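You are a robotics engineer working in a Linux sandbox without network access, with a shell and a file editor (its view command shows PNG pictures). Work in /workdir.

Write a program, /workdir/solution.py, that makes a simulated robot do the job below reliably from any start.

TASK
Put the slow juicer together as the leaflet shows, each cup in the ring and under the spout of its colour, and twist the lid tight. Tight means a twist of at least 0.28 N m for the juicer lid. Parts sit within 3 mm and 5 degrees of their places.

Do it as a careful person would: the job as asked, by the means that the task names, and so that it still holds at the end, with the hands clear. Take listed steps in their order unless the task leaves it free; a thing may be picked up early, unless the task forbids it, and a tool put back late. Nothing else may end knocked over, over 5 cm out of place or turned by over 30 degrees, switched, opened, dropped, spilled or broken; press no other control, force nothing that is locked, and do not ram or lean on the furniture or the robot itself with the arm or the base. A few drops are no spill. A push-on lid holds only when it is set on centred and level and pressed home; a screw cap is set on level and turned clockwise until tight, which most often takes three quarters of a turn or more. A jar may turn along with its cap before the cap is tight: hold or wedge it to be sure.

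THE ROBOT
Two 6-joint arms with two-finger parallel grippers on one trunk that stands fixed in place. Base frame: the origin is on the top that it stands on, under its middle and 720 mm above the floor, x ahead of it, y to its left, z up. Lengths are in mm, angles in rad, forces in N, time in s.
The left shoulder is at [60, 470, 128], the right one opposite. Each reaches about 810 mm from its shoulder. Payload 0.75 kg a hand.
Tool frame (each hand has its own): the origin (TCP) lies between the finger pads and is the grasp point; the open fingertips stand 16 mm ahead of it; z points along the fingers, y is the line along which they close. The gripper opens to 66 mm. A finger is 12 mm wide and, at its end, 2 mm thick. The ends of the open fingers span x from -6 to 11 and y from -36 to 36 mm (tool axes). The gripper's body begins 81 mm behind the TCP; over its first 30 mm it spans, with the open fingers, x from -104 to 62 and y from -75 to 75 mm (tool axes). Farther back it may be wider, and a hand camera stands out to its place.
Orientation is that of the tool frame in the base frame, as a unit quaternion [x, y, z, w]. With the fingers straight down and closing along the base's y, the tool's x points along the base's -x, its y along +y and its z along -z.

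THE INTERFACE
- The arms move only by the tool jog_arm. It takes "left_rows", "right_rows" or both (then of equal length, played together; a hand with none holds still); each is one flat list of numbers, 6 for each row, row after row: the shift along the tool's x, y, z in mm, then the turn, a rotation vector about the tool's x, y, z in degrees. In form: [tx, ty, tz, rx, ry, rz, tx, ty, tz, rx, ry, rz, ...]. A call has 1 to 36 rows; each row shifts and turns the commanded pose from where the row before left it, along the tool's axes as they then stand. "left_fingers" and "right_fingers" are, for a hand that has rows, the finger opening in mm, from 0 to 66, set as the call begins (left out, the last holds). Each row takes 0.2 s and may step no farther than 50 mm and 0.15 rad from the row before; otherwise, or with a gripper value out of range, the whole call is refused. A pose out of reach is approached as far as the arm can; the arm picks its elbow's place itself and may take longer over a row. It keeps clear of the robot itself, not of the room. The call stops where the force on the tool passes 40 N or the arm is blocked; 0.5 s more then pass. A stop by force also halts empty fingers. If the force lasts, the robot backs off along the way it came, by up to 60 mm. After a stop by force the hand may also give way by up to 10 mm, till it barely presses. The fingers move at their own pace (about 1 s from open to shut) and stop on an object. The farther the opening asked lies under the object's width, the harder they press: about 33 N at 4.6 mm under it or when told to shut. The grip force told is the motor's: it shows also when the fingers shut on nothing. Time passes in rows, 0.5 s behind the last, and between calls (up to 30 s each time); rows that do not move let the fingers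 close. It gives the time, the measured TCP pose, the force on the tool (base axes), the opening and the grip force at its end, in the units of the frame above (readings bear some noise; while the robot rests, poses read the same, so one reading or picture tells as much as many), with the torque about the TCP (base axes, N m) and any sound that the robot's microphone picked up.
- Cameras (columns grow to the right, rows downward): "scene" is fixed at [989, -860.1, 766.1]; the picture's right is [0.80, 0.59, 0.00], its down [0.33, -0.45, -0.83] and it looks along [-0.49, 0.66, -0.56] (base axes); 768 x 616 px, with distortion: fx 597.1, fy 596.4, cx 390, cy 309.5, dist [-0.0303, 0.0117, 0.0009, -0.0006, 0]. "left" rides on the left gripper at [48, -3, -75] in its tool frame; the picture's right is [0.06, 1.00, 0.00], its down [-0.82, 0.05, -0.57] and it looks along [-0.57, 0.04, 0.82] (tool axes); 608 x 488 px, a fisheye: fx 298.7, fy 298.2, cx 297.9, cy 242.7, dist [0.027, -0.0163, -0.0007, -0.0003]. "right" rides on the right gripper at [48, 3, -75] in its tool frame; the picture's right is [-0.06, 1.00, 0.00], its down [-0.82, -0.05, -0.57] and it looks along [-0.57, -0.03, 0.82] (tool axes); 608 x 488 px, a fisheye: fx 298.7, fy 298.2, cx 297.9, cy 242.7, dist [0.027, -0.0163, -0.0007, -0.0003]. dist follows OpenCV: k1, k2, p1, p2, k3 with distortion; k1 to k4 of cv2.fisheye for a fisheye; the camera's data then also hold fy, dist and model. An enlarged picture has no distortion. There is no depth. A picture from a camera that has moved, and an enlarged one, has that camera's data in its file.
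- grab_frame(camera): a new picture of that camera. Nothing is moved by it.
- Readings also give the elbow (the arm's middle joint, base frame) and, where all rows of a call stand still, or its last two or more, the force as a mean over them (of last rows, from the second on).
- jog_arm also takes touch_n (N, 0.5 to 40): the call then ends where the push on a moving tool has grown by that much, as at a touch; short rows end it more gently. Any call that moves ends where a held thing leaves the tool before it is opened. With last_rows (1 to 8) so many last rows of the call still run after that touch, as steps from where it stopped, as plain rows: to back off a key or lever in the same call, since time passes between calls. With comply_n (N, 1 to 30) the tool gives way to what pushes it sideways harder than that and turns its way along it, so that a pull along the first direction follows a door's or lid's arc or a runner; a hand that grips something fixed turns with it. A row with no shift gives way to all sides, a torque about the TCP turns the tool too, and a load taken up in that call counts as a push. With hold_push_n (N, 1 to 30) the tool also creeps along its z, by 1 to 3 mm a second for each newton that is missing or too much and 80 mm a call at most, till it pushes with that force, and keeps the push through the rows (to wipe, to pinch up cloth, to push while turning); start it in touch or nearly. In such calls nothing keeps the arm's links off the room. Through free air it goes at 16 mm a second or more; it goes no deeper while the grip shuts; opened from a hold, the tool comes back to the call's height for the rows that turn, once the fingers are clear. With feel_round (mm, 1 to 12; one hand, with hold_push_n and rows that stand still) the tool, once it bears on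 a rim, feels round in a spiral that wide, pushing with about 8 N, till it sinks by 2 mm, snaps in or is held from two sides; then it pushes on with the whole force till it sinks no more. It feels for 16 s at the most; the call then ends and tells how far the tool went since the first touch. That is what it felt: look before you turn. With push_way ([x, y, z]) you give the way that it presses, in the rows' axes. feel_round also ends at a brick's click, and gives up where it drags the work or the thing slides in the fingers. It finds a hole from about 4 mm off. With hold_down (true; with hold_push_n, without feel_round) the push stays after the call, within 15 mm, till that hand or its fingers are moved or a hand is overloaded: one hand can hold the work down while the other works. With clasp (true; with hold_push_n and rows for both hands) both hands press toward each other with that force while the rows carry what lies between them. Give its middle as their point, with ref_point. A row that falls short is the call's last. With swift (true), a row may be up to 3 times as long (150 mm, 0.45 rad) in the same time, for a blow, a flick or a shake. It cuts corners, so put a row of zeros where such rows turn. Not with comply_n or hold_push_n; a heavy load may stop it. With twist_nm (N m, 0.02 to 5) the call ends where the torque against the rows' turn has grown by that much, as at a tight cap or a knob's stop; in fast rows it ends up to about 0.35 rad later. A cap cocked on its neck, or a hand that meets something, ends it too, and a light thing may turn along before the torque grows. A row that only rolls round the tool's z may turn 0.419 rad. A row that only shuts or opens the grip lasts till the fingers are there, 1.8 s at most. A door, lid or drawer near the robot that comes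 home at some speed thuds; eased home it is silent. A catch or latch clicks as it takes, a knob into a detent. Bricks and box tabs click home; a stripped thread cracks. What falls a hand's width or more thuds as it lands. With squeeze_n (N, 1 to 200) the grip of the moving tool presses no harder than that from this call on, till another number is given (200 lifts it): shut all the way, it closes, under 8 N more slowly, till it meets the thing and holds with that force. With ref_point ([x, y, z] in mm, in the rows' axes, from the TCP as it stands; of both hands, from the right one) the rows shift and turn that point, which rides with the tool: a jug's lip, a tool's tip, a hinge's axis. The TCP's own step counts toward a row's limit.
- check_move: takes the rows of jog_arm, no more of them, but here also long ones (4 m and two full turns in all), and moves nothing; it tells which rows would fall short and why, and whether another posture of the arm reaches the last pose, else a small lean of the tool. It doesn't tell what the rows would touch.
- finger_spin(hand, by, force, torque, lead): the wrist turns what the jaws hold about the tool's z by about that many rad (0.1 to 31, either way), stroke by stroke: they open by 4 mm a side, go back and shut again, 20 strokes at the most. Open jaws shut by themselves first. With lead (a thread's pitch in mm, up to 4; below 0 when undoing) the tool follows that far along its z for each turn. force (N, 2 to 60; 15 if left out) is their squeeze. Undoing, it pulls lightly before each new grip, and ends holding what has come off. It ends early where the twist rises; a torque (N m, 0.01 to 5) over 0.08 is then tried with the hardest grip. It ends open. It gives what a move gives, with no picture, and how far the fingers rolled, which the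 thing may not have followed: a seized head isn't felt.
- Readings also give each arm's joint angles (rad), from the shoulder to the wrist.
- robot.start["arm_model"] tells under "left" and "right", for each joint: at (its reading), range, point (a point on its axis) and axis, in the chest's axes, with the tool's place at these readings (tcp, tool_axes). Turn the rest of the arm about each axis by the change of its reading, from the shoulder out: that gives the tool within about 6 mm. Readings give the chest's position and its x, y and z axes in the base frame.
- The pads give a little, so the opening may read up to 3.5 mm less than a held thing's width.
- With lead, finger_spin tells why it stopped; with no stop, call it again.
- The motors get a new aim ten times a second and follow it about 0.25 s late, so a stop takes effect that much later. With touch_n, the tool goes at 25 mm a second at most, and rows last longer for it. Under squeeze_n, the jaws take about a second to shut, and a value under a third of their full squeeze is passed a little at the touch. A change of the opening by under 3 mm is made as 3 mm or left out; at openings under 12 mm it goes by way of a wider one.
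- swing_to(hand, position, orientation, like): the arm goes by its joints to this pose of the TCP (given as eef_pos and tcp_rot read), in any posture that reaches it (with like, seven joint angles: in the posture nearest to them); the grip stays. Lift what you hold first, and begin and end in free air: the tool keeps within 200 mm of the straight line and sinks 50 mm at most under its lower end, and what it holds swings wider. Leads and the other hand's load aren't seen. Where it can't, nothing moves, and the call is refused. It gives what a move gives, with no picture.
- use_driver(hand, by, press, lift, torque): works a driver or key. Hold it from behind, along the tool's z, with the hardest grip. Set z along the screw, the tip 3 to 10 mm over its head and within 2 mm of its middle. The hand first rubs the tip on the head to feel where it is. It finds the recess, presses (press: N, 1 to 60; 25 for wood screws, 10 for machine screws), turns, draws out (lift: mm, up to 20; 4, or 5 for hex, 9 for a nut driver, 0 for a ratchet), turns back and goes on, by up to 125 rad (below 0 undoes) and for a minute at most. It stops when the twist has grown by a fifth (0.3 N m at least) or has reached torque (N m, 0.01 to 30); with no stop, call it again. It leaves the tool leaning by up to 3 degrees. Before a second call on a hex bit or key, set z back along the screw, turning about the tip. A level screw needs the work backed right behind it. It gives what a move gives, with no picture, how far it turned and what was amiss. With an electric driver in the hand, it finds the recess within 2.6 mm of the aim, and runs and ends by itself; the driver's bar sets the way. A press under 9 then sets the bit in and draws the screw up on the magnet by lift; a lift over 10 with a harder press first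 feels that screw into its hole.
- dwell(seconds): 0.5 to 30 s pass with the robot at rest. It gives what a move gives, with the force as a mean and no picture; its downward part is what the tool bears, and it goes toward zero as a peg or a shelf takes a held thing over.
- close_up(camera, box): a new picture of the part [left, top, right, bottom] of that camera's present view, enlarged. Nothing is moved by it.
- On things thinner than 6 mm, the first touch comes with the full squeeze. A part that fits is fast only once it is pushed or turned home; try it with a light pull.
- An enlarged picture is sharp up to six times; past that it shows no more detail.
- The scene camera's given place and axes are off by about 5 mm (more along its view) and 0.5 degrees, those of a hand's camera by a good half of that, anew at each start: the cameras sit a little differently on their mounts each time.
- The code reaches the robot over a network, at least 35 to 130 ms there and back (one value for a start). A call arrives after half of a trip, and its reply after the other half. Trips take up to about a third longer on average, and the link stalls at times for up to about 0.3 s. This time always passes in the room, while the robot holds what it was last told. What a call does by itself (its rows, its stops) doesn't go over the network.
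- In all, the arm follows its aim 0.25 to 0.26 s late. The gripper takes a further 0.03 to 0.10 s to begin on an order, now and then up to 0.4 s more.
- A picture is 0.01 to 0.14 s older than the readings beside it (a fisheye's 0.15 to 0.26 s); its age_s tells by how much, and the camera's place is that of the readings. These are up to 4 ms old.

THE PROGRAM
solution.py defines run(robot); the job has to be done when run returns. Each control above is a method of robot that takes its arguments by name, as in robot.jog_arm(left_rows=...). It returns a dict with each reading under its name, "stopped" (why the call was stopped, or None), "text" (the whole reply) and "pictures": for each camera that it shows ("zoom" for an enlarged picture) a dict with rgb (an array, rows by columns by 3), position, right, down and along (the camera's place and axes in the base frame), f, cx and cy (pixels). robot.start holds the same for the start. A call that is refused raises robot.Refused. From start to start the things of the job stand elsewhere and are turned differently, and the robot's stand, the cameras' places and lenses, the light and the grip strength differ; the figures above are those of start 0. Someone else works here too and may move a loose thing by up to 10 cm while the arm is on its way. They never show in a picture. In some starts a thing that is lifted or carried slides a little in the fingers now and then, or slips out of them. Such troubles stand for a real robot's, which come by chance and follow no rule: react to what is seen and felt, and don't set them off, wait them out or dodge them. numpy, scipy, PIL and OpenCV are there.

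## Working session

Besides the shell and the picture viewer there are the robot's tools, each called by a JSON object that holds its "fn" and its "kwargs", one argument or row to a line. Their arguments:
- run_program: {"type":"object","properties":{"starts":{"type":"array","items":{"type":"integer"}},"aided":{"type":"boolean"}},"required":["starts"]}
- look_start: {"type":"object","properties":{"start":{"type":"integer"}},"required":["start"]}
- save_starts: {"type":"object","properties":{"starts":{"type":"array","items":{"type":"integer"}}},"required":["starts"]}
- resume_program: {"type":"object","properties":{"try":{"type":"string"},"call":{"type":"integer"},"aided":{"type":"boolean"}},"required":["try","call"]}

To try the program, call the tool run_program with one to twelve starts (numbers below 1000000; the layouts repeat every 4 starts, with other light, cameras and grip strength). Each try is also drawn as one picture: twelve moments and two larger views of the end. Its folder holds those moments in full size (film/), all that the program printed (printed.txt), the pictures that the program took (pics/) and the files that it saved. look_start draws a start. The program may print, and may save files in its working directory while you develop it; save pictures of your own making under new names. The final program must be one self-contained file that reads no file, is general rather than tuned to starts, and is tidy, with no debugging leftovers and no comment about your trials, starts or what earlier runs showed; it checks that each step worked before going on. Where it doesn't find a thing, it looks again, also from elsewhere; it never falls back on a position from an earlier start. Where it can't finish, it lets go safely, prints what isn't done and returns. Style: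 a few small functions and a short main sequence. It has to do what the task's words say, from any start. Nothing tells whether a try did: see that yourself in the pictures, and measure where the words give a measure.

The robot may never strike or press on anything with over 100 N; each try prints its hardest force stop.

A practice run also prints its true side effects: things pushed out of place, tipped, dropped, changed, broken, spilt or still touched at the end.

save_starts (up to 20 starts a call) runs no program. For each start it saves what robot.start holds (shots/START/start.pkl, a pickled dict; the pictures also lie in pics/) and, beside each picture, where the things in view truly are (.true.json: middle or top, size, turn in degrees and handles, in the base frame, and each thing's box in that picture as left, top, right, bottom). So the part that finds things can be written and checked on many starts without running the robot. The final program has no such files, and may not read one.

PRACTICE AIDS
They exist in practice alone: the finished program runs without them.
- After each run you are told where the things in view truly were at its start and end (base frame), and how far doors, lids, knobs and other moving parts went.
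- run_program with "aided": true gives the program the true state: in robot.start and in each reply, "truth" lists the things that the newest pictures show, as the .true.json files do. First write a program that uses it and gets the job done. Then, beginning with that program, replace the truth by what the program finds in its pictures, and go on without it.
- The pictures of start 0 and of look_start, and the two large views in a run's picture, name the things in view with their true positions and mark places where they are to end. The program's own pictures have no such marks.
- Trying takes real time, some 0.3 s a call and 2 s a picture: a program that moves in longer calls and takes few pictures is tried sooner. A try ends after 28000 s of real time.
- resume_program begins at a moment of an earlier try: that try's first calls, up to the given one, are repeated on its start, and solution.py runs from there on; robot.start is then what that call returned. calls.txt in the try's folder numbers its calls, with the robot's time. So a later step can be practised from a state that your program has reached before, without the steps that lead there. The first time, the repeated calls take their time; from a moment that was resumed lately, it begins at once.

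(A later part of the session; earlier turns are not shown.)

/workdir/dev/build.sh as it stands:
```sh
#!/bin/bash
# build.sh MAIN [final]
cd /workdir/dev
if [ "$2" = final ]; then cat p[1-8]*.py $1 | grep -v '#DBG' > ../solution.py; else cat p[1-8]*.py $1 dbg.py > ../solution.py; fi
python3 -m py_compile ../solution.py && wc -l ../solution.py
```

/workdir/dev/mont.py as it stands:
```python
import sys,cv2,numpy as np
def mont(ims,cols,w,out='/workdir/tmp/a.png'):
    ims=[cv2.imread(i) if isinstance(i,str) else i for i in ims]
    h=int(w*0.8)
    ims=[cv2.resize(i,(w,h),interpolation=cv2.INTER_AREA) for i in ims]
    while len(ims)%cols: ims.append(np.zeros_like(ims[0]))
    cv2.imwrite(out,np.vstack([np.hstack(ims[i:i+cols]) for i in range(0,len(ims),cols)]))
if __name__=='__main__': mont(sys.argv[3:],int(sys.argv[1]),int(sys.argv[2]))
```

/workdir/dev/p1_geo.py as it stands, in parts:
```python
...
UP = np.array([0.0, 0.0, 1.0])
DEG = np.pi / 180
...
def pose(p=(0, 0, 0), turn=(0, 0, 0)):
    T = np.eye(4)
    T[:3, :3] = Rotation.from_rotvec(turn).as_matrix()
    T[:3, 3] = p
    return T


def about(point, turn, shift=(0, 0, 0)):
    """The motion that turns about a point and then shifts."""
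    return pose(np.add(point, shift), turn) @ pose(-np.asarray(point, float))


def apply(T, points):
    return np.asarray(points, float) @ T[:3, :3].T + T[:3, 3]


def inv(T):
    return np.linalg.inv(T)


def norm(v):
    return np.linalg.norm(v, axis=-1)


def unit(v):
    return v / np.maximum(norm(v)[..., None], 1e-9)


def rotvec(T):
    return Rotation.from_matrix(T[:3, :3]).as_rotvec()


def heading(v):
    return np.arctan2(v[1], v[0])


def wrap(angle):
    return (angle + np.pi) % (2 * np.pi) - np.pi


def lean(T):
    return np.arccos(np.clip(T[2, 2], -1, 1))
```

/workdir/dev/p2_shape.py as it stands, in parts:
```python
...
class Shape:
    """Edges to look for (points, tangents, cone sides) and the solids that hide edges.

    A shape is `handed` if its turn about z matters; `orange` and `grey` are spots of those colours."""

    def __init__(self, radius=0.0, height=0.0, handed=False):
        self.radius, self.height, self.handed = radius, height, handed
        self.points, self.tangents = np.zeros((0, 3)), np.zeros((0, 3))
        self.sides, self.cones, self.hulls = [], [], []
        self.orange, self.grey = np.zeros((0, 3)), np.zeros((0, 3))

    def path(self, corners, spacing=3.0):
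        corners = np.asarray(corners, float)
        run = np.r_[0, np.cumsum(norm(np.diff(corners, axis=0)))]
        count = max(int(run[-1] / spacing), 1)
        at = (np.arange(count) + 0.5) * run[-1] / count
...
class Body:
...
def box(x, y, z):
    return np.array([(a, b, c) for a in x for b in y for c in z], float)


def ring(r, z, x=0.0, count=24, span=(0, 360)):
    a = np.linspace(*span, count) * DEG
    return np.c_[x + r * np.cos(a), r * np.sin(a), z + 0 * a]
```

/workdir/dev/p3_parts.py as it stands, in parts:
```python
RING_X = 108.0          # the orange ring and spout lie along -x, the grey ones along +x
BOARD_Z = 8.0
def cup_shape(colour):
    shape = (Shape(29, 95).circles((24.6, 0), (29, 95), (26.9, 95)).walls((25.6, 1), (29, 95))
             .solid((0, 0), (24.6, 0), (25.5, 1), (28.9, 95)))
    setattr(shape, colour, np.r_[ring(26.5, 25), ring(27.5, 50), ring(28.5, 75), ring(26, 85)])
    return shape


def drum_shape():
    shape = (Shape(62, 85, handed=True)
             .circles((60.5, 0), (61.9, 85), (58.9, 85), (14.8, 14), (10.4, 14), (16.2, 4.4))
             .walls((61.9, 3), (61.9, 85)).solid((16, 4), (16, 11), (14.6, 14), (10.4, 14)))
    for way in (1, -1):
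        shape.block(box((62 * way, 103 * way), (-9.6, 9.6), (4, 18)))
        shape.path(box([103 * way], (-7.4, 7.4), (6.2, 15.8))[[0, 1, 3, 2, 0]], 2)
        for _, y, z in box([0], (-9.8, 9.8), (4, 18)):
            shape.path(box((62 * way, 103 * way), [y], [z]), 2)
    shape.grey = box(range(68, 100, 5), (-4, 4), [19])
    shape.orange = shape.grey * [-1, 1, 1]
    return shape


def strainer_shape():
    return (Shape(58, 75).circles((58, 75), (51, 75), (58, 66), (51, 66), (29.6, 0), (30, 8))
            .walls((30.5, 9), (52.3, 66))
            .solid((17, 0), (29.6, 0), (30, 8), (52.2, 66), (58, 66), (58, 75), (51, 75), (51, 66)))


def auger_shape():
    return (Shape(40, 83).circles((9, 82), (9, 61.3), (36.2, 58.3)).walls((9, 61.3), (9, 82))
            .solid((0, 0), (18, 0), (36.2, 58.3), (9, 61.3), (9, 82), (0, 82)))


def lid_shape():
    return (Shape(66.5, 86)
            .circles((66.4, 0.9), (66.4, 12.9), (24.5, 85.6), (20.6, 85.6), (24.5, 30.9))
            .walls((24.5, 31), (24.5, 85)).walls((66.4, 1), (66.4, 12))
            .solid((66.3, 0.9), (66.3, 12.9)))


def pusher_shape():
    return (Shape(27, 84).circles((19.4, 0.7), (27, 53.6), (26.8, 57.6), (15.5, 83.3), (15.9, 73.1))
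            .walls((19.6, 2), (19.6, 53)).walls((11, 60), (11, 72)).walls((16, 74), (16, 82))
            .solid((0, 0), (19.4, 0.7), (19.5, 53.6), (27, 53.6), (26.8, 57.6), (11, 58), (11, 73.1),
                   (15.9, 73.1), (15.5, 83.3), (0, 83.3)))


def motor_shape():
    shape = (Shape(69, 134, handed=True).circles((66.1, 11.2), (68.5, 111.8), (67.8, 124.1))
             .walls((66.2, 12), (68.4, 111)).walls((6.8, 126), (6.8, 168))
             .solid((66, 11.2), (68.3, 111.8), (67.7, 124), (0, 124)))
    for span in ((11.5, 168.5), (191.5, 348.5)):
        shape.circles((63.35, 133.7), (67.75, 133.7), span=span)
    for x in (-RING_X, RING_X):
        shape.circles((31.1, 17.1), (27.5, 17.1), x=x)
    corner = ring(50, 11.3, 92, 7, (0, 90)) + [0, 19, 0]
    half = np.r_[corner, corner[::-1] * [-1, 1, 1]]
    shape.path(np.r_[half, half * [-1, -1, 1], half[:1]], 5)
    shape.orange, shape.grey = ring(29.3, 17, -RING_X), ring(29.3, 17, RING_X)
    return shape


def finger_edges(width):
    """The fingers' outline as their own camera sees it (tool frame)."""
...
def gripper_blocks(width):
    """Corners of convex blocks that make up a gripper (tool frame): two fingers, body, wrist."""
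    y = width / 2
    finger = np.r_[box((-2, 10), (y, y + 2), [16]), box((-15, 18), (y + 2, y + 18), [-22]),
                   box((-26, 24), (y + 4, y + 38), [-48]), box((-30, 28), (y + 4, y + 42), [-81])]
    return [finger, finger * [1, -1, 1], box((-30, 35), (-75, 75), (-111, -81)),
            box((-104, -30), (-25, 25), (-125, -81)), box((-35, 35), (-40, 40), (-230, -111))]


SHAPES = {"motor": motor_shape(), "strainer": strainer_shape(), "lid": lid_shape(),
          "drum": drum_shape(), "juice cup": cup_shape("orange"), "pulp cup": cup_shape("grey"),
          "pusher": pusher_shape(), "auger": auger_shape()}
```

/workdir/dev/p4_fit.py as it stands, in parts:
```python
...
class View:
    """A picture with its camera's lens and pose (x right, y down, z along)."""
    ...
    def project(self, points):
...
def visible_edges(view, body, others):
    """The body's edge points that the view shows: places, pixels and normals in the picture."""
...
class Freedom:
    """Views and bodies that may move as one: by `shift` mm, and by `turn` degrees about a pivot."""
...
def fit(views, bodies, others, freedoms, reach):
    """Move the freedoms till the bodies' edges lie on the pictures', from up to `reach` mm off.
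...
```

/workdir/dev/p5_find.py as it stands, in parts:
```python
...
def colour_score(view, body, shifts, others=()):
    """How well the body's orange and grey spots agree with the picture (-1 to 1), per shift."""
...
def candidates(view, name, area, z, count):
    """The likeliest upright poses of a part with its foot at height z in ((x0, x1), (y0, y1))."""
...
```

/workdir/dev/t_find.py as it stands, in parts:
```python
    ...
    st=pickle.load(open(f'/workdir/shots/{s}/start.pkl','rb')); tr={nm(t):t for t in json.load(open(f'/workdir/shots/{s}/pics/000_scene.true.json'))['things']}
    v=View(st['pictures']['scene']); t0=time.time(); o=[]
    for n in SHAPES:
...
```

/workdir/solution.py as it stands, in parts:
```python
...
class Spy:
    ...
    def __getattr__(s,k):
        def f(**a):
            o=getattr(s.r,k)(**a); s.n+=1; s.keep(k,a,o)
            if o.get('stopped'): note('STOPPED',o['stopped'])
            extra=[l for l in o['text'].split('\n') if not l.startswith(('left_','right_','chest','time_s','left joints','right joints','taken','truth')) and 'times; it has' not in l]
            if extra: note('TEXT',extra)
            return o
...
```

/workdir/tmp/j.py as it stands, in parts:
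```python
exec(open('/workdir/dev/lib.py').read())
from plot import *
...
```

View /workdir/tmp/a.png

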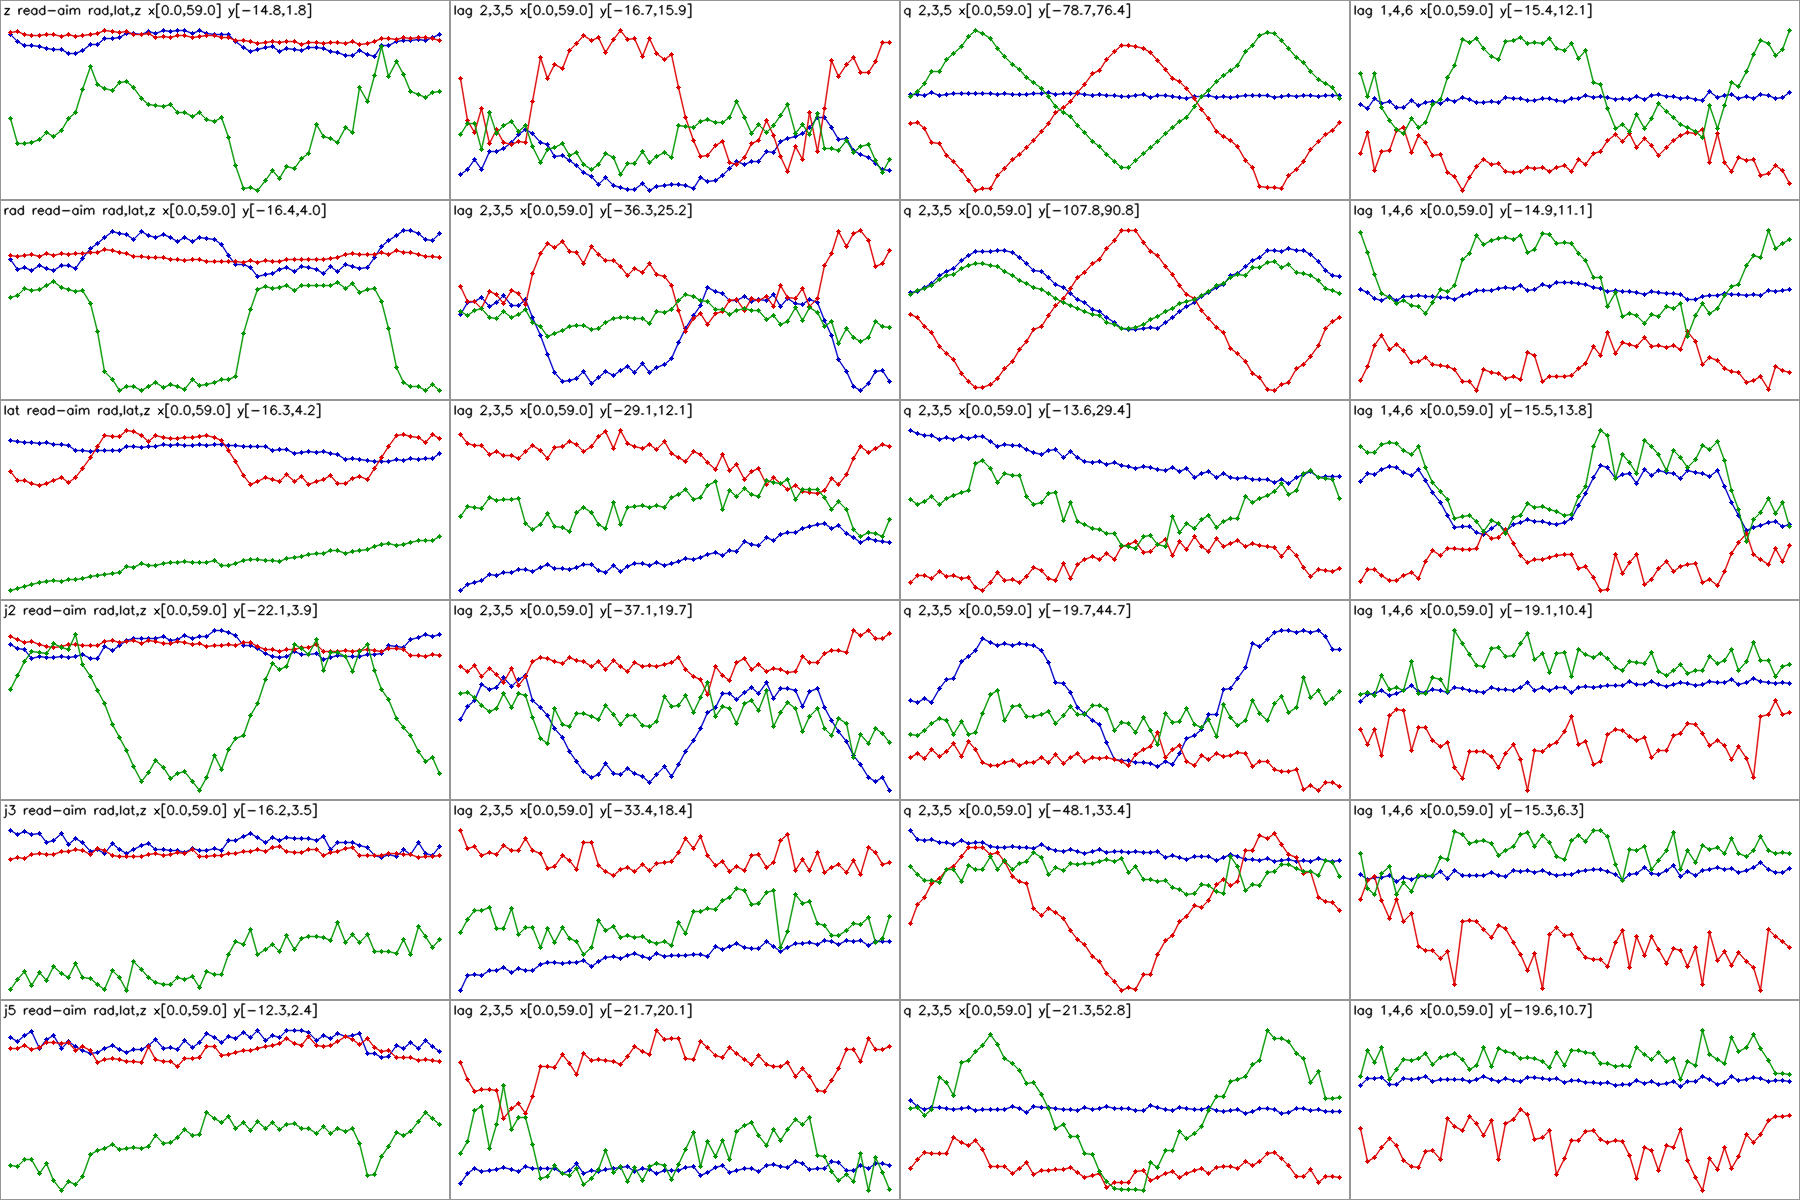

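```bash
cd /workdir
python3 - <<'E'
s=open('/workdir/dev/p2_shape.py').read()
s=s.replace('''    A shape is `handed` if its turn about z matters; `orange` and `grey` are spots of those colours."""

    def __init__(self, radius=0.0, height=0.0, handed=False):
        self.radius, self.height, self.handed = radius, height, handed
''','''    `bulk` lists the (radius, height) of cylinders that enclose it, the widest first.  A shape is
    `handed` if its turn about z matters; `orange` and `grey` are spots of those colours."""

    def __init__(self, *bulk, handed=False):
        self.bulk, self.handed = bulk, handed
        self.radius = bulk[0][0] if bulk else 0
''')
open('/workdir/dev/p2_shape.py','w').write(s)
s=open('/workdir/dev/p3_parts.py').read()
for a,b in (('Shape(29, 95)','Shape((29, 95))'),('Shape(62, 85,','Shape((62, 85),'),('Shape(58, 75)','Shape((58, 75))'),('Shape(40, 83)','Shape((40, 61), (9, 82))'),
  ('Shape(66.5, 86)','Shape((66.5, 31), (25, 86))'),('Shape(27, 84)','Shape((27, 58), (16, 84))'),('Shape(69, 134,','Shape((69, 134), (8, 173),')):
    assert a in s; s=s.replace(a,b)
s=s.replace('''    """Corners of convex blocks that make up a gripper (tool frame): two fingers, body, wrist."""''','''    """Corners of convex blocks that make up a gripper (tool frame); the fingers come first."""''')
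s=s.replace('''            box((-104, -30), (-25, 25), (-125, -81)), box((-35, 35), (-40, 40), (-230, -111))]''','''            box((-104, -30), (-25, 25), (-125, -81)), box((35, 62), (-20, 20), (-111, -81)),
            box((-35, 35), (-40, 40), (-230, -111))]''')
open('/workdir/dev/p3_parts.py','w').write(s)
E
cat > dev/p6_arm.py <<'E'
# ---------------------------------------------------------------- arms

PAD = np.array([3.0, 0.0, 4.0])                              # middle of the pads, in the tool frame
PLAY = np.array([0.014, 0.04, 0.035, 0.01, 0.015, 0.01])     # how far friction holds each joint back


class Trouble(Exception):
    """A step did not work out."""


def tool_pose(point, azimuth, tilt):
    """Pads at a point and closing level; the fingers lean from straight down towards `azimuth`."""
    return pose(point, azimuth * UP) @ pose(turn=(0, np.pi - tilt, 0)) @ pose(-PAD)


def raised(T, height):
    return pose(height * UP) @ T


def distance(a, b):
    """How far apart two poses are; a degree counts as 5 mm."""
    return max(norm(b[:3, 3] - a[:3, 3]), norm(rotvec(inv(a) @ b)) / DEG * 5)


def eased(count):
    share = np.arange(1, count + 1) / count
    return 0.4 * share + 0.3 * (1 - np.cos(np.pi * share))


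def straight(a, b, pace):
    """Poses from a to b, about `pace` mm apart."""
    turn, shift = rotvec(b @ inv(a)), b[:3, 3] - a[:3, 3]
    return [about(a[:3, 3], s * turn, s * shift) @ a for s in eased(int(distance(a, b) / pace) + 1)]


class Arm:
    """One arm.  `aim` is the commanded pose, `read` the pose that the motors tell, and `tool` the
    true pose as far as the pictures have shown it."""

    def __init__(self, robot, side):
        self.robot, self.side = robot, side
        model = robot.start["arm_model"][side]
        shoulder, elbow, wrist = np.array(model["point"])[[1, 3, 5]]
        self.shoulder = shoulder + robot.start["chest position"]
        self.upper, self.fore = norm(elbow - shoulder), norm(wrist - elbow)
        self.hand = norm(model["tcp"] - wrist)
        ahead = (elbow - shoulder)[:2] @ unit((wrist - shoulder)[:2])
        self.crook = np.arctan2(ahead, (elbow - shoulder)[2]) - model["at"][1]
        self.limits = np.delete(model["range"], 2, axis=0)
        self.error, self.seen, self.held, self.in_hand = np.eye(4), np.eye(4), None, None
        self.take(robot.start)
        self.aim = self.read.copy()
        self.camera = inv(self.read) @ View(robot.start["pictures"][side]).T

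    def take(self, reply):
        turn = Rotation.from_quat(reply[self.side + "_tcp_rot"]).as_rotvec()
        self.read = pose(reply[self.side + "_eef_pos"], turn)
        self.width = reply[self.side + "_width"]
        self.force = np.array(reply[self.side + "_contact_force"])
        self.torque = np.array(reply[self.side + "_ft_torque"])
        if self.held:
            self.held.T = self.tool @ self.in_hand

    @property
    def tool(self):
        return self.read @ self.error

    @property
    def doubt(self):
        """By how many mm `tool` may be off: it grows with the way gone since the last look."""
        return min(0.5 + 0.03 * distance(self.seen, self.read), 6)

    def forward(self, q):
        waist = Rotation.from_rotvec(q[0] * UP)
        fore = waist * Rotation.from_rotvec((0, q[1] + q[2], 0))
        hand = fore * Rotation.from_euler("ZYZ", q[3:])
        upper = waist * Rotation.from_rotvec((0, q[1] + self.crook, 0))
        reach = upper.apply(self.upper * UP) + fore.apply(self.fore * UP) + hand.apply(self.hand * UP)
        return pose(self.shoulder + reach, hand.as_rotvec())

    def wrist(self, T):
        return T[:3, 3] - self.hand * T[:3, 2] - self.shoulder

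    def joints(self, T):
        """Joint angles for a tool pose; the wrist always bends the same way, so it never flips."""
        wrist = self.wrist(T)
        span = min(norm(wrist), self.upper + self.fore - 0.01)
        rise, bend = (np.arccos(np.clip((a * a + span * span - b * b) / (2 * a * span), -1, 1))
                      for a, b in ((self.upper, self.fore), (self.fore, self.upper)))
        line = np.arctan2(norm(wrist[:2]), wrist[2])
        R = Rotation.from_euler("ZY", (heading(wrist), line + bend)).as_matrix().T @ T[:3, :3]
        return np.array([heading(wrist), line - rise - self.crook, rise + bend + self.crook,
                         heading(R[:, 2]), lean(R), np.arctan2(R[2, 1], -R[2, 0])])

    def strain(self, T):
        """How awkward a tool pose is: 0 if easy, 1 or more at the edge of the reach."""
        q = self.joints(T)
        stretch = (norm(self.wrist(T)) - self.upper - self.fore + 70) / 45
        margin = np.minimum(q - self.limits[:, 0], self.limits[:, 1] - q).min()
        return max(0, stretch) ** 2 + max(0, 1.6 - margin / 0.3) ** 2 + max(0, 2 - q[4] / 0.25) ** 2

    def reaches(self, T):
        q = self.joints(T)
        return (norm(self.wrist(T)) < self.upper + self.fore - 2
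                and (q > self.limits[:, 0]).all() and (q < self.limits[:, 1]).all())

    def play(self, aims, fingers=None, may_stop=False, **options):
        """Run through commanded poses; returns why the arm stopped early, if it may."""
        if not all(map(self.reaches, aims)):
            raise Trouble(f"a place is out of the {self.side} arm's reach")
        if fingers is not None:
            options[self.side + "_fingers"] = float(fingers)
        for first in range(0, len(aims), 36):
            poses = [self.aim, *aims[first:first + 36]]
            steps = [inv(a) @ b for a, b in zip(poses, poses[1:])]
            rows = np.ravel([np.r_[step[:3, 3], rotvec(step) / DEG] for step in steps])
            reply = self.robot.jog_arm(**{self.side + "_rows": rows.round(4).tolist()}, **options)
            self.take(reply)
            self.aim = self.read.copy() if reply["stopped"] else poses[-1]
            if reply["stopped"] and not may_stop:
                raise Trouble(reply["stopped"])
            if reply["stopped"]:
                return reply["stopped"]
        return None

    def aim_for(self, goal):
        """The command that takes the tool to a true pose, if the arm's errors stay as they are."""
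        lag = self.joints(self.aim) - self.joints(self.read)
        T = goal @ inv(self.error)
        if distance(self.read, T) > 60:
            return self.forward(self.joints(T) + np.clip(lag, -0.03, 0.03) * [0, 1, 0.5, 0, 0.5, 0])
        return T @ inv(self.read) @ self.aim

    def shift(self, shift, pace=15):
        self.play(straight(self.aim, pose(shift) @ self.aim, pace))

    def grip(self, width, **options):
        self.play([self.aim] * 2, width, **options)

    def sweep(self, a, b, pace):
        """Poses from a to b with all joints turning evenly."""
        first = self.joints(a)
        turn = self.joints(b) - first
        coarse = [self.forward(first + s * turn) for s in np.linspace(0, 1, 9)]
        count = 8 * max(distance(p, q) for p, q in zip(coarse, coarse[1:])) / pace
        return [self.forward(first + s * turn) for s in eased(int(count) + 1)]

    def arrive(self, goal, tolerance, tries=4):
        """Come to a true pose from a little above, with every joint's friction taken up the way it
        turns on a descent.  Friction then leaves the same error each time, so it can be aimed off."""
        for _ in range(tries):
            aim = self.aim_for(goal)
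            q = self.joints(aim)
            down = self.joints(raised(aim, -6)) - q
            back = down + PLAY * np.where(abs(down) > 0.001, np.sign(down), -1)
            approach = [self.forward(q - back * share ** 1.5) for share in np.linspace(1, 0, 8)]
            self.play(straight(self.aim, approach[0], 12) + approach)
            miss = (self.tool - goal)[:3, 3]
            note("  arrive", self.side, miss, rotvec(self.tool @ inv(goal)) / DEG)  #DBG
            if norm(miss[:2]) < tolerance and abs(miss[2]) < 3 * tolerance:
                break

    def lower(self, depth, stride, press=4):
        """Go down by `depth`, or till something has held the tool up over `press` mm of command."""
        floor, stalled, start = self.read[2, 3] - depth, 0, self.read
        while self.read[2, 3] > floor + 0.7 and stalled < press:
            height = self.read[2, 3]
            step = min(stride, 0.7 * (height - floor) + 0.8)
            self.shift(-step * UP, 3)
            gone = height - self.read[2, 3]
            stalled = stalled + step - gone if gone < 0.5 * step else 0
            note("  lower", step, gone, (self.read - start)[:3, 3], self.force, self.torque)  #DBG


E
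cat > dev/p7_world.py <<'E'
# ---------------------------------------------------------------- keeping track of the room

WORK_AREA = ((250, 730), (-640, 640))
GOOD_MATCH = 0.5


def outline(body):
    """Points that enclose a part."""
    return apply(body.T, np.concatenate([ring(r, z) for r, top in body.shape.bulk for z in (0, top)]))


def hand_points(width):
    """Points all over a gripper (tool frame)."""
    return np.concatenate([((block[:, None] + block) / 2)[np.triu_indices(len(block))][::3]
                           for block in gripper_blocks(width)] + gripper_blocks(width))


class World:
    """The arms, the parts and the scene camera, in one frame that the pictures keep true."""

    def __init__(self, robot):
        self.robot, self.parts, self.mounted = robot, {}, []
        self.arms = [Arm(robot, side) for side in ("left", "right")]
        self.scene = View(robot.start["pictures"]["scene"])
        self.lenses = {arm: View(robot.start["pictures"][arm.side]) for arm in self.arms}

    def other(self, arm):
        return self.arms[arm is self.arms[0]]

    def picture(self, camera):
        return self.robot.grab_frame(camera=camera)["pictures"][camera]

    def close_up(self, camera, view, points, margin=12):
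        """An enlarged picture of the points and `margin` mm round them."""
        pixels = view.project(points)
        low, high = pixels.min(0), pixels.max(0)
        spare = margin * view.focal[0] / norm(points.mean(0) - view.T[:3, 3])
        half = view.size * np.clip((((high - low) / 2 + spare) / view.size).max(), 1 / 12, 0.499)
        middle = np.clip((low + high) / 2, half, view.size - half)
        corners = [int(value) for value in (*(middle - half), *(middle + half))]
        zoom = View(self.robot.close_up(camera=camera, box=corners)["pictures"]["zoom"])
        zoom.T = view.T.copy()
        return zoom

    def hand_view(self, arm, points=None):
        """What a hand's camera sees now: all of it, or the points enlarged."""
        view = View(self.picture(arm.side)) if points is None else self.lenses[arm]
        view.T = arm.tool @ arm.camera
        return view if points is None else self.close_up(arm.side, view, points)

    def gripper(self, arm):
        shape = Shape()
        for corners in gripper_blocks(arm.width):
            shape.block(corners)
        return Body(shape, arm.tool)

    def besides(self, *bodies):
        """Everything that may hide the bodies."""
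        return [part for part in self.parts.values() if part not in bodies] + [
            self.gripper(arm) for arm in self.arms]

    def clearance(self, points, ignore=()):
        """The least gap between the points and the table, the parts and the leaflet's stand."""
        x, y, z = points.T
        gaps = [z - BOARD_Z, np.maximum(abs(y) - 240, np.maximum(z - 270, (x + 0.7 * z - 300) / 1.2))]
        for part in self.parts.values():
            if part not in ignore:
                p = apply(inv(part.T), points)
                gaps += [np.maximum(norm(p[:, :2]) - r, p[:, 2] - top) for r, top in part.shape.bulk]
        return np.min(gaps)

    def confirm(self, name, T):
        """Fit a part near an upright pose in an enlarged picture; returns match, body and view."""
        body = Body(SHAPES[name], T, name)
        view = self.close_up("scene", self.scene, apply(T, np.r_[body.shape.points, ring(body.shape.radius, 0)]))
        others = self.besides(self.parts.get(name))
        free = Freedom([body], T[:3, 3], (5, 5, 6), (0, 0, 3 * body.shape.handed))
        match = np.nan_to_num(fit([view], [body], others, [free], 12)[0, 0])
        wrong_colour = colour_score(view, body, np.zeros((1, 3)), others)[0] < -0.1
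        return 0 if wrong_colour else match, body, view

    def search_for(self, name, view, area, z):
        """The part and its enlarged picture, from the best place in the area that bears it out."""
        best = (GOOD_MATCH, None, None)
        for T in candidates(view, name, area, z, 6):
            if all(norm((T - other.T)[:2, 3]) > SHAPES[name].radius + other.shape.radius - 15
                   for other in self.parts.values() if other.name != name):
                best = max(best, self.confirm(name, T), key=lambda option: option[0])
            if best[0] > 0.65:
                break
        return best[1:]

    def survey(self):
        """Find all parts; their known sizes and heights then set the scene camera right."""
        self.scene, views, floors = View(self.picture("scene")), [], []
        for name in SHAPES:
            floors.append(0 if name == "motor" else BOARD_Z)
            part, view = self.search_for(name, self.scene, WORK_AREA, floors[-1])
            if part is None:
                raise Trouble(f"the {name} was not found")
            self.parts[name] = part
            views.append(view)
        parts = list(self.parts.values())
        rise = np.median([floor - part.T[2, 3] for floor, part in zip(floors, parts)])
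        for thing in [self.scene, *views, *parts]:
            thing.T = raised(thing.T, rise)
        for floor, part in zip(floors, parts):
            ray = part.T[:3, 3] - self.scene.T[:3, 3]
            part.T = pose(ray * (floor - part.T[2, 3]) / ray[2]) @ part.T
        freedoms = [Freedom([part], part.T[:3, 3], (3, 3, 0), (0, 0, part.shape.handed))
                    for part in parts]
        freedoms.append(Freedom([self.scene, *views], self.scene.T[:3, 3], 5, 0.5))
        fit(views, parts, self.besides(*parts), freedoms, 2)

    def calibrate(self, arm):
        """Learn where the hand's camera sits, from the open fingers in its picture."""
        view = self.hand_view(arm)
        fingers = Body(finger_edges(arm.width), arm.tool)
        free = Freedom([view], view.T[:3, 3], 3.5, 0.2)
        match = fit([view], [fingers], [], [free], 14)[0, 0]
        note("mount", arm.side, match, free.moved * free.spread)  #DBG
        if match > 0.7:
            arm.camera = inv(fingers.T) @ view.T

    def look(self, views, bodies, freedoms=(), reach=6):
        """Set the hands' poses right from their views (a dict by arm, the scene's under None),
        and move the freedoms with them.  Returns each body's match in each view."""
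        arms = [arm for arm in views if arm]
        hands = {arm: self.gripper(arm) for arm in self.arms}
        others = [part for part in self.parts.values() if part not in bodies] + list(hands.values())
        rides = [Freedom([views[arm], hands[arm], *[arm.held] * bool(arm.held)],
                         apply(arm.tool, -40 * UP), arm.doubt, 0.45 * arm.doubt) for arm in arms]
        doubt = max([arm.doubt for arm in arms], default=0)
        if doubt > 1.2:
            fit(list(views.values()), bodies, others, rides, 7 * doubt)
        match = fit(list(views.values()), bodies, others, rides + list(freedoms), reach)
        for arm in arms:
            arm.error, arm.seen = inv(arm.read) @ hands[arm].T, arm.read
        for arm in self.arms:
            if arm.held:
                arm.in_hand = inv(arm.tool) @ arm.held.T
        show(self, views, bodies, others, match, rides, freedoms)  #DBG
        return match

    def travel(self, arm, goal):
        """Take a hand to a pose, rising first as far as it has to to pass over everything."""
        points = hand_points(arm.width)
        if arm.held:
            points = np.r_[points, apply(inv(arm.tool), outline(arm.held))]
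        start, end, routes = arm.tool, goal, []
        for level in np.arange(0, 200, 20) + min(start[2, 3], end[2, 3]):
            a, b = (raised(T, max(0, level - T[2, 3])) for T in (start, end))
            if arm.strain(a) < 9 and arm.strain(b) < 2.5 or not routes:
                gap = min(self.clearance(apply(T, points), [arm.held]) for T in [a, *arm.sweep(a, b, 30)])
                routes.append((min(gap, 28), -level, a, b))
                if gap >= 28:
                    break
        gap, _, a, b = max(routes, key=lambda route: route[:2])
        note("travel", arm.side, "gap", gap, "up", a[2, 3] - start[2, 3], b[2, 3] - end[2, 3], "q", arm.joints(goal), arm.strain(goal))  #DBG
        pace = 18 if arm.held else 28
        first, last = raised(arm.aim, a[2, 3] - start[2, 3]), arm.aim_for(b)
        arm.play(straight(arm.aim, first, pace) + arm.sweep(first, last, pace)
                 + straight(last, raised(last, end[2, 3] - b[2, 3]), pace))

    def park(self, arm):
        self.travel(arm, tool_pose(arm.shoulder + [250, 0, 200], 0, 10 * DEG))


E
cat > dev/p8_job.py <<'E'
# ---------------------------------------------------------------- the job

class Step:
    """How a part goes on.  It sits on the part `base`, at `seat` in that one's frame.  The pads take
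    it at `hold` (radius, height), opened to `opening`, leaning by one of `tilts`.  It is brought in
    `over` mm above its seat and lined up at each of `checks` (height, tolerance)."""

    def __init__(self, name, base, seat, hold, opening, tilts, over, checks):
        self.name, self.base, self.seat, self.hold = name, base, np.array(seat, float), hold
        self.opening, self.tilts, self.over, self.checks = opening, tilts, over, checks


STEPS = [
    Step("juice cup", "motor", (-RING_X, 0, 11.3), (0, 70), 66, (30, 40, 50), 45, [(14, 0.9)]),
    Step("pulp cup", "motor", (RING_X, 0, 11.3), (0, 70), 66, (30, 40, 50), 45, [(14, 0.9)]),
    Step("drum", "motor", (0, 0, 124.1), (60.4, 74), 28, (45, 52, 60), 80, [(58, 1.2), (17, 0.7)]),
    Step("strainer", "drum", (0, 0, 4), (54.5, 80), 26, (55, 62), 110, [(95, 2.5), (23, 0.5)]),
    Step("auger", "motor", (0, 0, 138), (0, 77.5), 50, (45, 50, 55), 100, [(85, 2.5), (43, 0.5)]),
    Step("lid", "drum", (0, 0, 75.5), (0, 64), 66, (60, 70), 52, [(18, 0.5)]),
    Step("pusher", "lid", (0, 0, 32), (0, 78), 60, (65, 72, 80), 85, [(62, 0.5)]),
]


def grasp_pose(step, T, azimuth, tilt, side):
    """The tool's pose on a part that stands at T; a rim is taken to the left or right of its middle."""
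    radius, height = step.hold
    across = side * radius * np.array([-np.sin(azimuth), np.cos(azimuth), 0])
    return tool_pose(T[:3, 3] + across + height * UP, azimuth, tilt)


def seat_pose(world, step):
    base = world.parts[step.base].T
    return pose(apply(base, step.seat), heading(base[:, 0]) * UP)


def grasp_cost(world, arm, step, T, rise, *grasp):
    """How awkward and how cramped it is to hold a part at T and `rise` mm higher."""
    tool = grasp_pose(step, T, *grasp)
    gap = world.clearance(apply(tool, hand_points(step.opening)),
                          [world.parts[step.name], *world.mounted[3:]])
    skew = wrap(grasp[0] - heading(T[:3, 3] - arm.shoulder))
    return arm.strain(tool) + arm.strain(raised(tool, rise)) + max(0, 2 - gap / 12) ** 2 + 0.3 * skew ** 2


def plan(world, step):
    """The best arm, grasp and turn on the way for a step: (cost, arm, azimuth, tilt, side, turn)."""
    part, seat, options = world.parts[step.name], seat_pose(world, step), []
    turn = wrap(heading(seat[:, 0]) - heading(part.T[:, 0]))
    arm = min(world.arms, key=lambda arm: norm(part.T[:3, 3] - arm.shoulder))
    picks = heading(part.T[:3, 3] - arm.shoulder) + np.arange(-70, 71, 10) * DEG
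    puts = picks + turn if part.shape.handed else (
        heading(seat[:3, 3] - arm.shoulder) + np.arange(-70, 71, 10) * DEG)
    for tilt in np.array(step.tilts) * DEG:
        for side in (1, -1) if step.hold[0] else (1,):
            ends = [np.array([(grasp_cost(world, arm, step, T, rise, azimuth, tilt, side),
                               arm.joints(grasp_pose(step, T, azimuth, tilt, side))[3])
                              for azimuth in azimuths])
                    for T, rise, azimuths in ((part.T, 100, picks), (seat, step.over, puts))]
            costs = ends[0][:, :1] + ends[1][:, 0] + 0.2 * (ends[0][:, 1:] - ends[1][:, 1]) ** 2
            if part.shape.handed:
                costs += 1e6 * (1 - np.eye(len(picks)))
            i, j = np.unravel_index(costs.argmin(), costs.shape)
            options.append((costs[i, j] + 0.5 * (tilt - step.tilts[0] * DEG), arm, picks[i], tilt, side, puts[j]))
    return min(options, key=lambda option: option[0])


def look_at_loose(world, arm, part, with_scene=False):
    """Measure a standing part and the hand against each other; tells whether it is still there."""
    views = {arm: world.hand_view(arm)}
    if with_scene:
        views[None] = world.close_up("scene", world.scene, outline(part))
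    bodies = [part] + [other for other in world.parts.values() if other is not part]
    free = Freedom([part], part.T[:3, 3], (2, 2, 0.3), (0, 0, part.shape.handed))
    return np.nanmin(np.r_[world.look(views, bodies, [free])[:, 0], 1]) > 0.4


def pick(world, step, arm, *grasp):
    part = world.parts[step.name]
    drop = part.shape.bulk[-1][1] - step.hold[1] + 26
    back = pose(-35 * np.array([np.cos(grasp[0]), np.sin(grasp[0]), -0.6]))
    world.travel(arm, back @ raised(grasp_pose(step, part.T, *grasp), drop))
    arm.grip(step.opening)
    for tolerance in (3, 1):
        if not look_at_loose(world, arm, part, tolerance == 3):
            raise Trouble(f"the {part.name} is not where it was")
        arm.arrive(raised(grasp_pose(step, part.T, *grasp), drop), tolerance)
    arm.lower(arm.tool[2, 3] - grasp_pose(step, part.T, *grasp)[2, 3], 15)
    if not look_at_loose(world, arm, part):
        raise Trouble(f"the {part.name} is not where it was")
    miss = inv(grasp_pose(step, part.T, *grasp)) @ arm.tool
    note("grasp miss", miss[:3, 3], rotvec(miss) / DEG)  #DBG
    arm.grip(0)
    note("width", arm.width)  #DBG
    arm.held, arm.in_hand = part, inv(arm.tool) @ part.T
    arm.shift(35 * UP, 6)
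    slide = Freedom([part], apply(arm.tool, PAD), 2, 4)
    world.look({arm: world.hand_view(arm), None: world.close_up("scene", world.scene, outline(part))},
               [part] + [other for other in world.parts.values() if other is not part], [slide], 14)


def watch(world, arm, point):
    """Put a free hand where its camera has a clear view of what goes on just above a point."""
    azimuth = heading(point - arm.shoulder)
    place = point - 175 * np.array([np.cos(azimuth), np.sin(azimuth), 0]) + 115 * UP
    arm.grip(66)
    world.travel(arm, min((tool_pose(place, azimuth + skew * DEG, 50 * DEG) for skew in (-20, 0, 20)), key=arm.strain))
    world.look({arm: world.hand_view(arm)}, [part for part in world.parts.values() if part is not world.other(arm).held])


def look_at_stack(world, arm, part, helper, slack=1.0):
    """Measure a part against what has been put together, in all cameras that can see it."""
    base = world.mounted[-1] if helper else world.parts["motor"]
    views = {arm: world.hand_view(arm), None: world.close_up("scene", world.scene, np.r_[outline(part), outline(base)[outline(base)[:, 2] > 50]])}
    if helper:
        views[helper] = world.hand_view(helper, np.r_[outline(part), outline(base)[outline(base)[:, 2] > 50]])
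    freedoms = [Freedom([part], apply(arm.tool, PAD), slack, 1.5 * slack), Freedom([views[None]], part.T[:3, 3], 1, 0)]
    return world.look(views, [part, *world.mounted], freedoms, 7 * slack)


def place(world, step, arm, azimuth):
    part, helper = arm.held, None
    seat = seat_pose(world, step)
    if not step.seat[0]:
        helper = world.other(arm)
        watch(world, helper, seat[:3, 3] + step.checks[-1][0] * UP)

    def goal(height):
        seat = raised(seat_pose(world, step), height)
        tool = seat @ inv(arm.in_hand)
        turn = 0 if part.shape.handed else azimuth - heading(tool[:, 2])
        return about(seat[:3, 3], turn * UP) @ tool

    outward = seat[:3, 0] * np.sign(step.seat[0]) * 25
    world.travel(arm, pose(outward) @ goal(step.over))
    look_at_stack(world, arm, part, helper, 2)
    arm.arrive(pose(outward / 2) @ goal(step.over - 10), 3)
    for height, tolerance in step.checks:
        arm.lower(arm.tool[2, 3] - goal(height)[2, 3], 15)
        for _ in range(4):
            look_at_stack(world, arm, part, helper)
            miss = inv(raised(seat_pose(world, step), height)) @ part.T
            note("MISS", part.name, height, miss[:3, 3], rotvec(miss) / DEG * [1, 1, part.shape.handed], lean(miss) / DEG)  #DBG
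            if norm(miss[:2, 3]) < 1.3 * tolerance and lean(miss) < 1.5 * DEG:
                break
            arm.arrive(goal(height), tolerance)
    arm.lower(arm.tool[2, 3] - goal(-3)[2, 3], 4)
    look_at_stack(world, arm, part, helper)
    miss = inv(seat_pose(world, step)) @ part.T
    note("SEAT", part.name, miss[:3, 3], rotvec(miss) / DEG * [1, 1, part.shape.handed], lean(miss) / DEG)  #DBG
    arm.held = None
    arm.grip(step.opening)
    arm.shift((part.shape.bulk[-1][1] - step.hold[1] + 35) * UP, 6)
    part.T = pose(part.T[:3, 3] * [1, 1, 0] + seat[2, 3] * UP, heading(part.T[:, 0]) * UP)
    look_at_stack(world, arm, part, helper, 2)
    miss = inv(seat_pose(world, step)) @ part.T
    note("DONE", part.name, miss[:3, 3], rotvec(miss) / DEG * [1, 1, part.shape.handed], lean(miss) / DEG)  #DBG
    world.mounted.append(part)


E
cat > dev/m1.py <<'E'
def run(robot):
    world = World(robot)
    for arm in world.arms:
        world.park(arm)
        world.calibrate(arm)
    world.survey()
    world.mounted.append(world.parts["motor"])
    for arm in world.arms:
        world.look({arm: world.hand_view(arm)}, list(world.parts.values()))
    for step in STEPS:
        checkpoint(world, step.name)
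        cost, arm, azimuth, tilt, side, final = plan(world, step)
        note("PLAN", step.name, cost, arm.side, azimuth / DEG, tilt / DEG, side, final / DEG)
        pick(world, step, arm, azimuth, tilt, side)
        place(world, step, arm, final)
    checkpoint(world, "end")
    for arm in world.arms:
        world.park(arm)
E
cat > dev/dbg.py <<'E'


# ---- development only
import pickle, time, os, traceback
np.set_printoptions(precision=1,suppress=True,linewidth=220)
_LOG=[None]; _REC=[]; _ROB=[None]
def note(*a):
    if _LOG[0] is None: _LOG[0]=open('log.txt','w')
    r=_ROB[0]
    print(f"[{r.n if r else 0}|{r.t if r else 0:.0f}]",*[f"{x:.2f}" if isinstance(x,(float,np.floating)) else x for x in a],file=_LOG[0],flush=True)
def show(world,views,bodies,others,match,rides,freedoms):
    r=_ROB[0]; ims=[]
    for v in views.values():
        im=cv2.cvtColor(v.rgb,cv2.COLOR_RGB2BGR); k=640/im.shape[1]; im=cv2.resize(im,(640,512),interpolation=cv2.INTER_AREA)
        for i,b in enumerate(bodies):
            for p in (visible_edges(v,b,list(bodies)+list(others))[1]+.5)*k-.5: cv2.circle(im,(int(p[0]*16),int(p[1]*16)),14,(255,0,255) if i==0 else (0,255,0),-1,cv2.LINE_AA,4)
        ims.append(im)
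    cv2.putText(ims[0],str(r.n),(5,25),0,0.9,(0,255,255),2)
    cv2.imwrite(f'look{r.n:04d}.jpg',np.hstack(ims),[1,88])
    b=bodies[0]; t=r.truth.get(b.name); m=r.truth.get('motor')
    pc=lambda x:'--' if np.isnan(x) else f'{x*99:.0f}'
    note(' look',b.name,'|'.join((a.side[0] if a else 's')+':'+','.join(pc(x) for x in row if not np.isnan(x) or x is row[0]) for a,row in zip(views,match)),'first',[pc(x) for x in match[:,0]],
         *[np.r_[(f.moved*f.spread)[:3],(f.moved*f.spread)[3:]/DEG] for f in [*rides,*freedoms][:4]],
         *(['est',apply(b.T,[0,0,b.shape.bulk[-1][1]/2])[:2]-world.parts['motor'].T[:2,3],round(b.T[2,3],1),round(lean(b.T)/DEG,1),'TRUE',np.subtract(t['centre'][:2],m['centre'][:2]),t['foot_top_z'][0],t.get('tilt')] if t and m else []))
def checkpoint(world,tag):
    r=_ROB[0]; note('CHECKPOINT',tag,r.n)
    st=dict(parts={n:p.T for n,p in world.parts.items()},mounted=[p.name for p in world.mounted],scene=world.scene.T,
            arms=[{k:v for k,v in vars(a).items() if k not in('robot','held')}|{'held':a.held and a.held.name} for a in world.arms])
    pickle.dump(st,open(f'state{r.n:04d}.pkl','wb'))
class Spy:
    def __init__(s,r): s.r=r; s.start=r.start; s.Refused=r.Refused; s.n=0; s.t=0; s.truth={}; s.keep('start',{},r.start)
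    def keep(s,k,a,o):
        s.t=o.get('time_s',s.t)
        for t in o.get('truth') or []: s.truth[t['name'].replace('juicer ','')]=t
        _REC.append((k,a,{x:({c:{y:z for y,z in p.items() if y!='rgb'} for c,p in v.items()} if x=='pictures' else v) for x,v in o.items()}))
    def __getattr__(s,k):
        def f(**a):
            o=getattr(s.r,k)(**a); s.n+=1; s.keep(k,a,o)
            if o.get('stopped'): note('STOPPED',o['stopped'])
            extra=[l for l in o['text'].split('\n') if l and not l.startswith(('left_','right_','chest','time_s','left joints','right joints','taken','truth','stops so far')) and 'times; it has' not in l and l!=o.get('stopped')]
            if extra: note('TEXT',str(extra)[:400])
            return o
        return f
_run=run
def run(robot):
    _ROB[0]=Spy(robot)
    try: _run(_ROB[0])
    except Exception as e: note('EXC',traceback.format_exc()); print('EXC',repr(e)[:150])
    finally: pickle.dump(_REC,open('rec.pkl','wb')); note('cpu',time.process_time())
E
cat > dev/lib.py <<'E'
import glob,pickle,sys,time,json
sys.path.insert(0,'/workdir/dev')
for f in sorted(glob.glob('/workdir/dev/p[1-8]*.py')): exec(compile(open(f).read(),f,'exec'))
from mont import mont
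def note(*a): print(*[f"{x:.2f}" if isinstance(x,(float,np.floating)) else x for x in a])
def show(*a): pass
np.set_printoptions(precision=2,suppress=True,linewidth=200)
def overlay(view,bodies,others=(),crop=None,col=(0,255,0),scale=1):
    im=cv2.cvtColor(view.rgb,cv2.COLOR_RGB2BGR).copy()
    if scale!=1: im=cv2.resize(im,None,fx=scale,fy=scale,interpolation=cv2.INTER_CUBIC)
    allp=[]
    for b in bodies:
        _,px,_=visible_edges(view,b,list(bodies)+list(others)); px=(px+.5)*scale-.5; allp.append(px)
        for p in px: cv2.circle(im,(int(round(p[0]*16)),int(round(p[1]*16))),16,col,-1,cv2.LINE_AA,4)
    if crop:
        p=np.concatenate(allp); c=(p.min(0)+p.max(0))/2; h=max((np.ptp(p[:,0]))/1.25,np.ptp(p[:,1]))/2*crop
        s=614/(2*h)
        im=cv2.warpAffine(im,np.array([[s,0,384-s*c[0]],[0,s,307-s*c[1]]]),(768,614),flags=cv2.INTER_LINEAR)
    return im
def nm(t): return t['name'].replace('juicer ','')
def truth_pose(t): return pose([*t['centre'][:2],t['foot_top_z'][0]],UP*t['yaw']*DEG)
E
ls shots/0 shots/0/pics; cat > dev/t_plan.py <<'E'
exec(open('/workdir/dev/lib.py').read())
np.set_printoptions(precision=2)
for s in range(4):
    class R: start=pickle.load(open(f'shots/{s}/start.pkl','rb'))
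    w=World(R)
    tr=json.load(open(glob.glob(f'shots/{s}/pics/*scene.true.json')[0])); tr=tr if isinstance(tr,list) else tr.get('things',tr)
    for t in tr:
        if nm(t) in SHAPES: w.parts[nm(t)]=Body(SHAPES[nm(t)],truth_pose(t),nm(t))
    w.mounted.append(w.parts['motor'])
    for st in STEPS:
        t=time.time(); c,arm,az,tilt,side,fin=plan(w,st); p=w.parts[st.name]; seat=seat_pose(w,st)
        A,B=grasp_pose(st,p.T,az,tilt,side),grasp_pose(st,seat,fin,tilt,side)
        gap=lambda T:w.clearance(apply(T,hand_points(st.opening)),[p,*w.mounted[3:]])
        print(f'{s} {st.name:10s} {c:.2f} {arm.side[0]} az {az/DEG:.0f}>{fin/DEG:.0f} tilt {tilt/DEG:.0f} side {side} gaps {gap(A):.0f} {gap(B):.0f} span {norm(arm.wrist(raised(B,st.over))):.0f}',arm.joints(A)[3:5],arm.joints(B)[3:5],arm.joints(raised(B,st.over))[3:5],f'{time.time()-t:.1f}s')
        p.T=seat; w.mounted.append(p)
E
python3 dev/t_plan.py
```

```text
shots/0:
pics
start.pkl

shots/0/pics:
000_left.json
000_left.png
000_left.true.json
000_right.json
000_right.png
000_right.true.json
000_scene.json
000_scene.png
000_scene.true.json
0 juice cup  0.18 r az 7>67 tilt 30 side 1 gaps 23 21 span 465 [0.   0.52] [0.46 0.74] [0.4  0.86] 0.1s
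0 pulp cup   0.10 l az -23>-75 tilt 30 side 1 gaps 35 25 span 529 [-0.2   0.57] [-0.39  0.87] [-0.36  0.99] 0.1s
0 drum       0.27 r az 51>50 tilt 45 side -1 gaps 61 32 span 543 [1.14 0.69] [0.27 0.67] [0.2  0.92] 0.1s
0 strainer   1.24 l az -57>-62 tilt 62 side 1 gaps 48 29 span 580 [-1.49  0.71] [-0.73  0.46] [-0.43  0.79] 0.1s
0 auger      0.31 r az 52>66 tilt 55 side 1 gaps 65 30 span 533 [1.46 0.59] [0.75 0.59] [0.53 0.85] 0.1s
0 lid        0.53 l az -65>-72 tilt 70 side 1 gaps 38 80 span 553 [-1.75  1.08] [-1.05  0.53] [-0.84  0.63] 0.0s
0 pusher     0.88 l az -80>-72 tilt 80 side 1 gaps 35 93 span 568 [-1.89  1.17] [-1.37  0.5 ] [-0.93  0.62] 0.0s
1 juice cup  0.13 r az 6>68 tilt 30 side 1 gaps 29 24 span 463 [-0.    0.57] [0.46 0.74] [0.4  0.86] 0.1s
1 pulp cup   0.12 l az -21>-74 tilt 30 side 1 gaps 31 22 span 529 [-0.21  0.55] [-0.39  0.87] [-0.36  0.99] 0.1s
1 drum       0.32 r az 56>45 tilt 45 side -1 gaps 61 32 span 539 [1.06 0.82] [0.13 0.63] [0.1  0.89] 0.1s
1 strainer   1.10 l az 4>-32 tilt 62 side 1 gaps 16 29 span 553 [1.9 0.6] [0.87 0.43] [0.51 0.71] 0.1s
1 auger      0.30 r az 50>66 tilt 55 side 1 gaps 65 30 span 535 [1.43 0.59] [0.74 0.59] [0.52 0.86] 0.1s
1 lid        0.48 l az -69>-72 tilt 70 side 1 gaps 38 80 span 549 [-1.51  1.21] [-1.07  0.52] [-0.85  0.62] 0.0s
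1 pusher     0.82 l az -89>-72 tilt 80 side 1 gaps 35 93 span 564 [-1.65  1.32] [-1.39  0.49] [-0.94  0.61] 0.0s
2 juice cup  0.11 r az 8>59 tilt 30 side 1 gaps 26 21 span 488 [-0.    0.54] [0.32 0.71] [0.28 0.83] 0.1s
2 pulp cup   0.29 l az -18>-80 tilt 30 side 1 gaps 30 23 span 551 [-0.21  0.55] [-0.45  1.01] [-0.42  1.12] 0.1s
2 drum       0.47 r az 70>58 tilt 60 side -1 gaps 60 31 span 547 [1.3  1.08] [0.83 0.49] [0.58 0.68] 0.1s
2 strainer   1.04 l az -54>-58 tilt 62 side 1 gaps 37 29 span 574 [-1.57  0.73] [-0.76  0.45] [-0.45  0.76] 0.1s
2 auger      0.72 r az -8>36 tilt 55 side 1 gaps 35 30 span 562 [-1.43  0.59] [-0.4   0.51] [-0.26  0.83] 0.1s
2 lid        0.46 l az -66>-68 tilt 70 side 1 gaps 38 80 span 547 [-1.5   1.21] [-1.07  0.52] [-0.86  0.62] 0.0s
2 pusher     0.78 l az -86>-68 tilt 80 side 1 gaps 35 93 span 562 [-1.64  1.33] [-1.4   0.49] [-0.95  0.61] 0.0s
3 juice cup  0.15 r az 7>68 tilt 30 side 1 gaps 24 22 span 466 [0.   0.54] [0.46 0.75] [0.4  0.86] 0.1s
3 pulp cup   0.10 l az -22>-75 tilt 30 side 1 gaps 29 24 span 527 [-0.2   0.58] [-0.39  0.86] [-0.36  0.98] 0.1s
3 drum       0.28 r az 50>48 tilt 45 side -1 gaps 61 32 span 543 [1.13 0.68] [0.21 0.65] [0.16 0.91] 0.1s
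3 strainer   0.94 l az -68>-72 tilt 62 side -1 gaps 17 29 span 553 [-1.64  0.77] [-0.87  0.43] [-0.51  0.71] 0.1s
3 auger      0.30 r az 51>66 tilt 55 side 1 gaps 65 30 span 535 [1.43 0.59] [0.74 0.59] [0.52 0.86] 0.1s
3 lid        0.48 l az -67>-72 tilt 70 side 1 gaps 38 80 span 549 [-1.53  1.19] [-1.07  0.52] [-0.85  0.62] 0.0s
3 pusher     0.83 l az -87>-72 tilt 80 side 1 gaps 35 93 span 564 [-1.64  1.33] [-1.39  0.49] [-0.94  0.61] 0.0s
```

```bash
cd /workdir; dev/build.sh m1.py
```

```text
1076 ../solution.py
```

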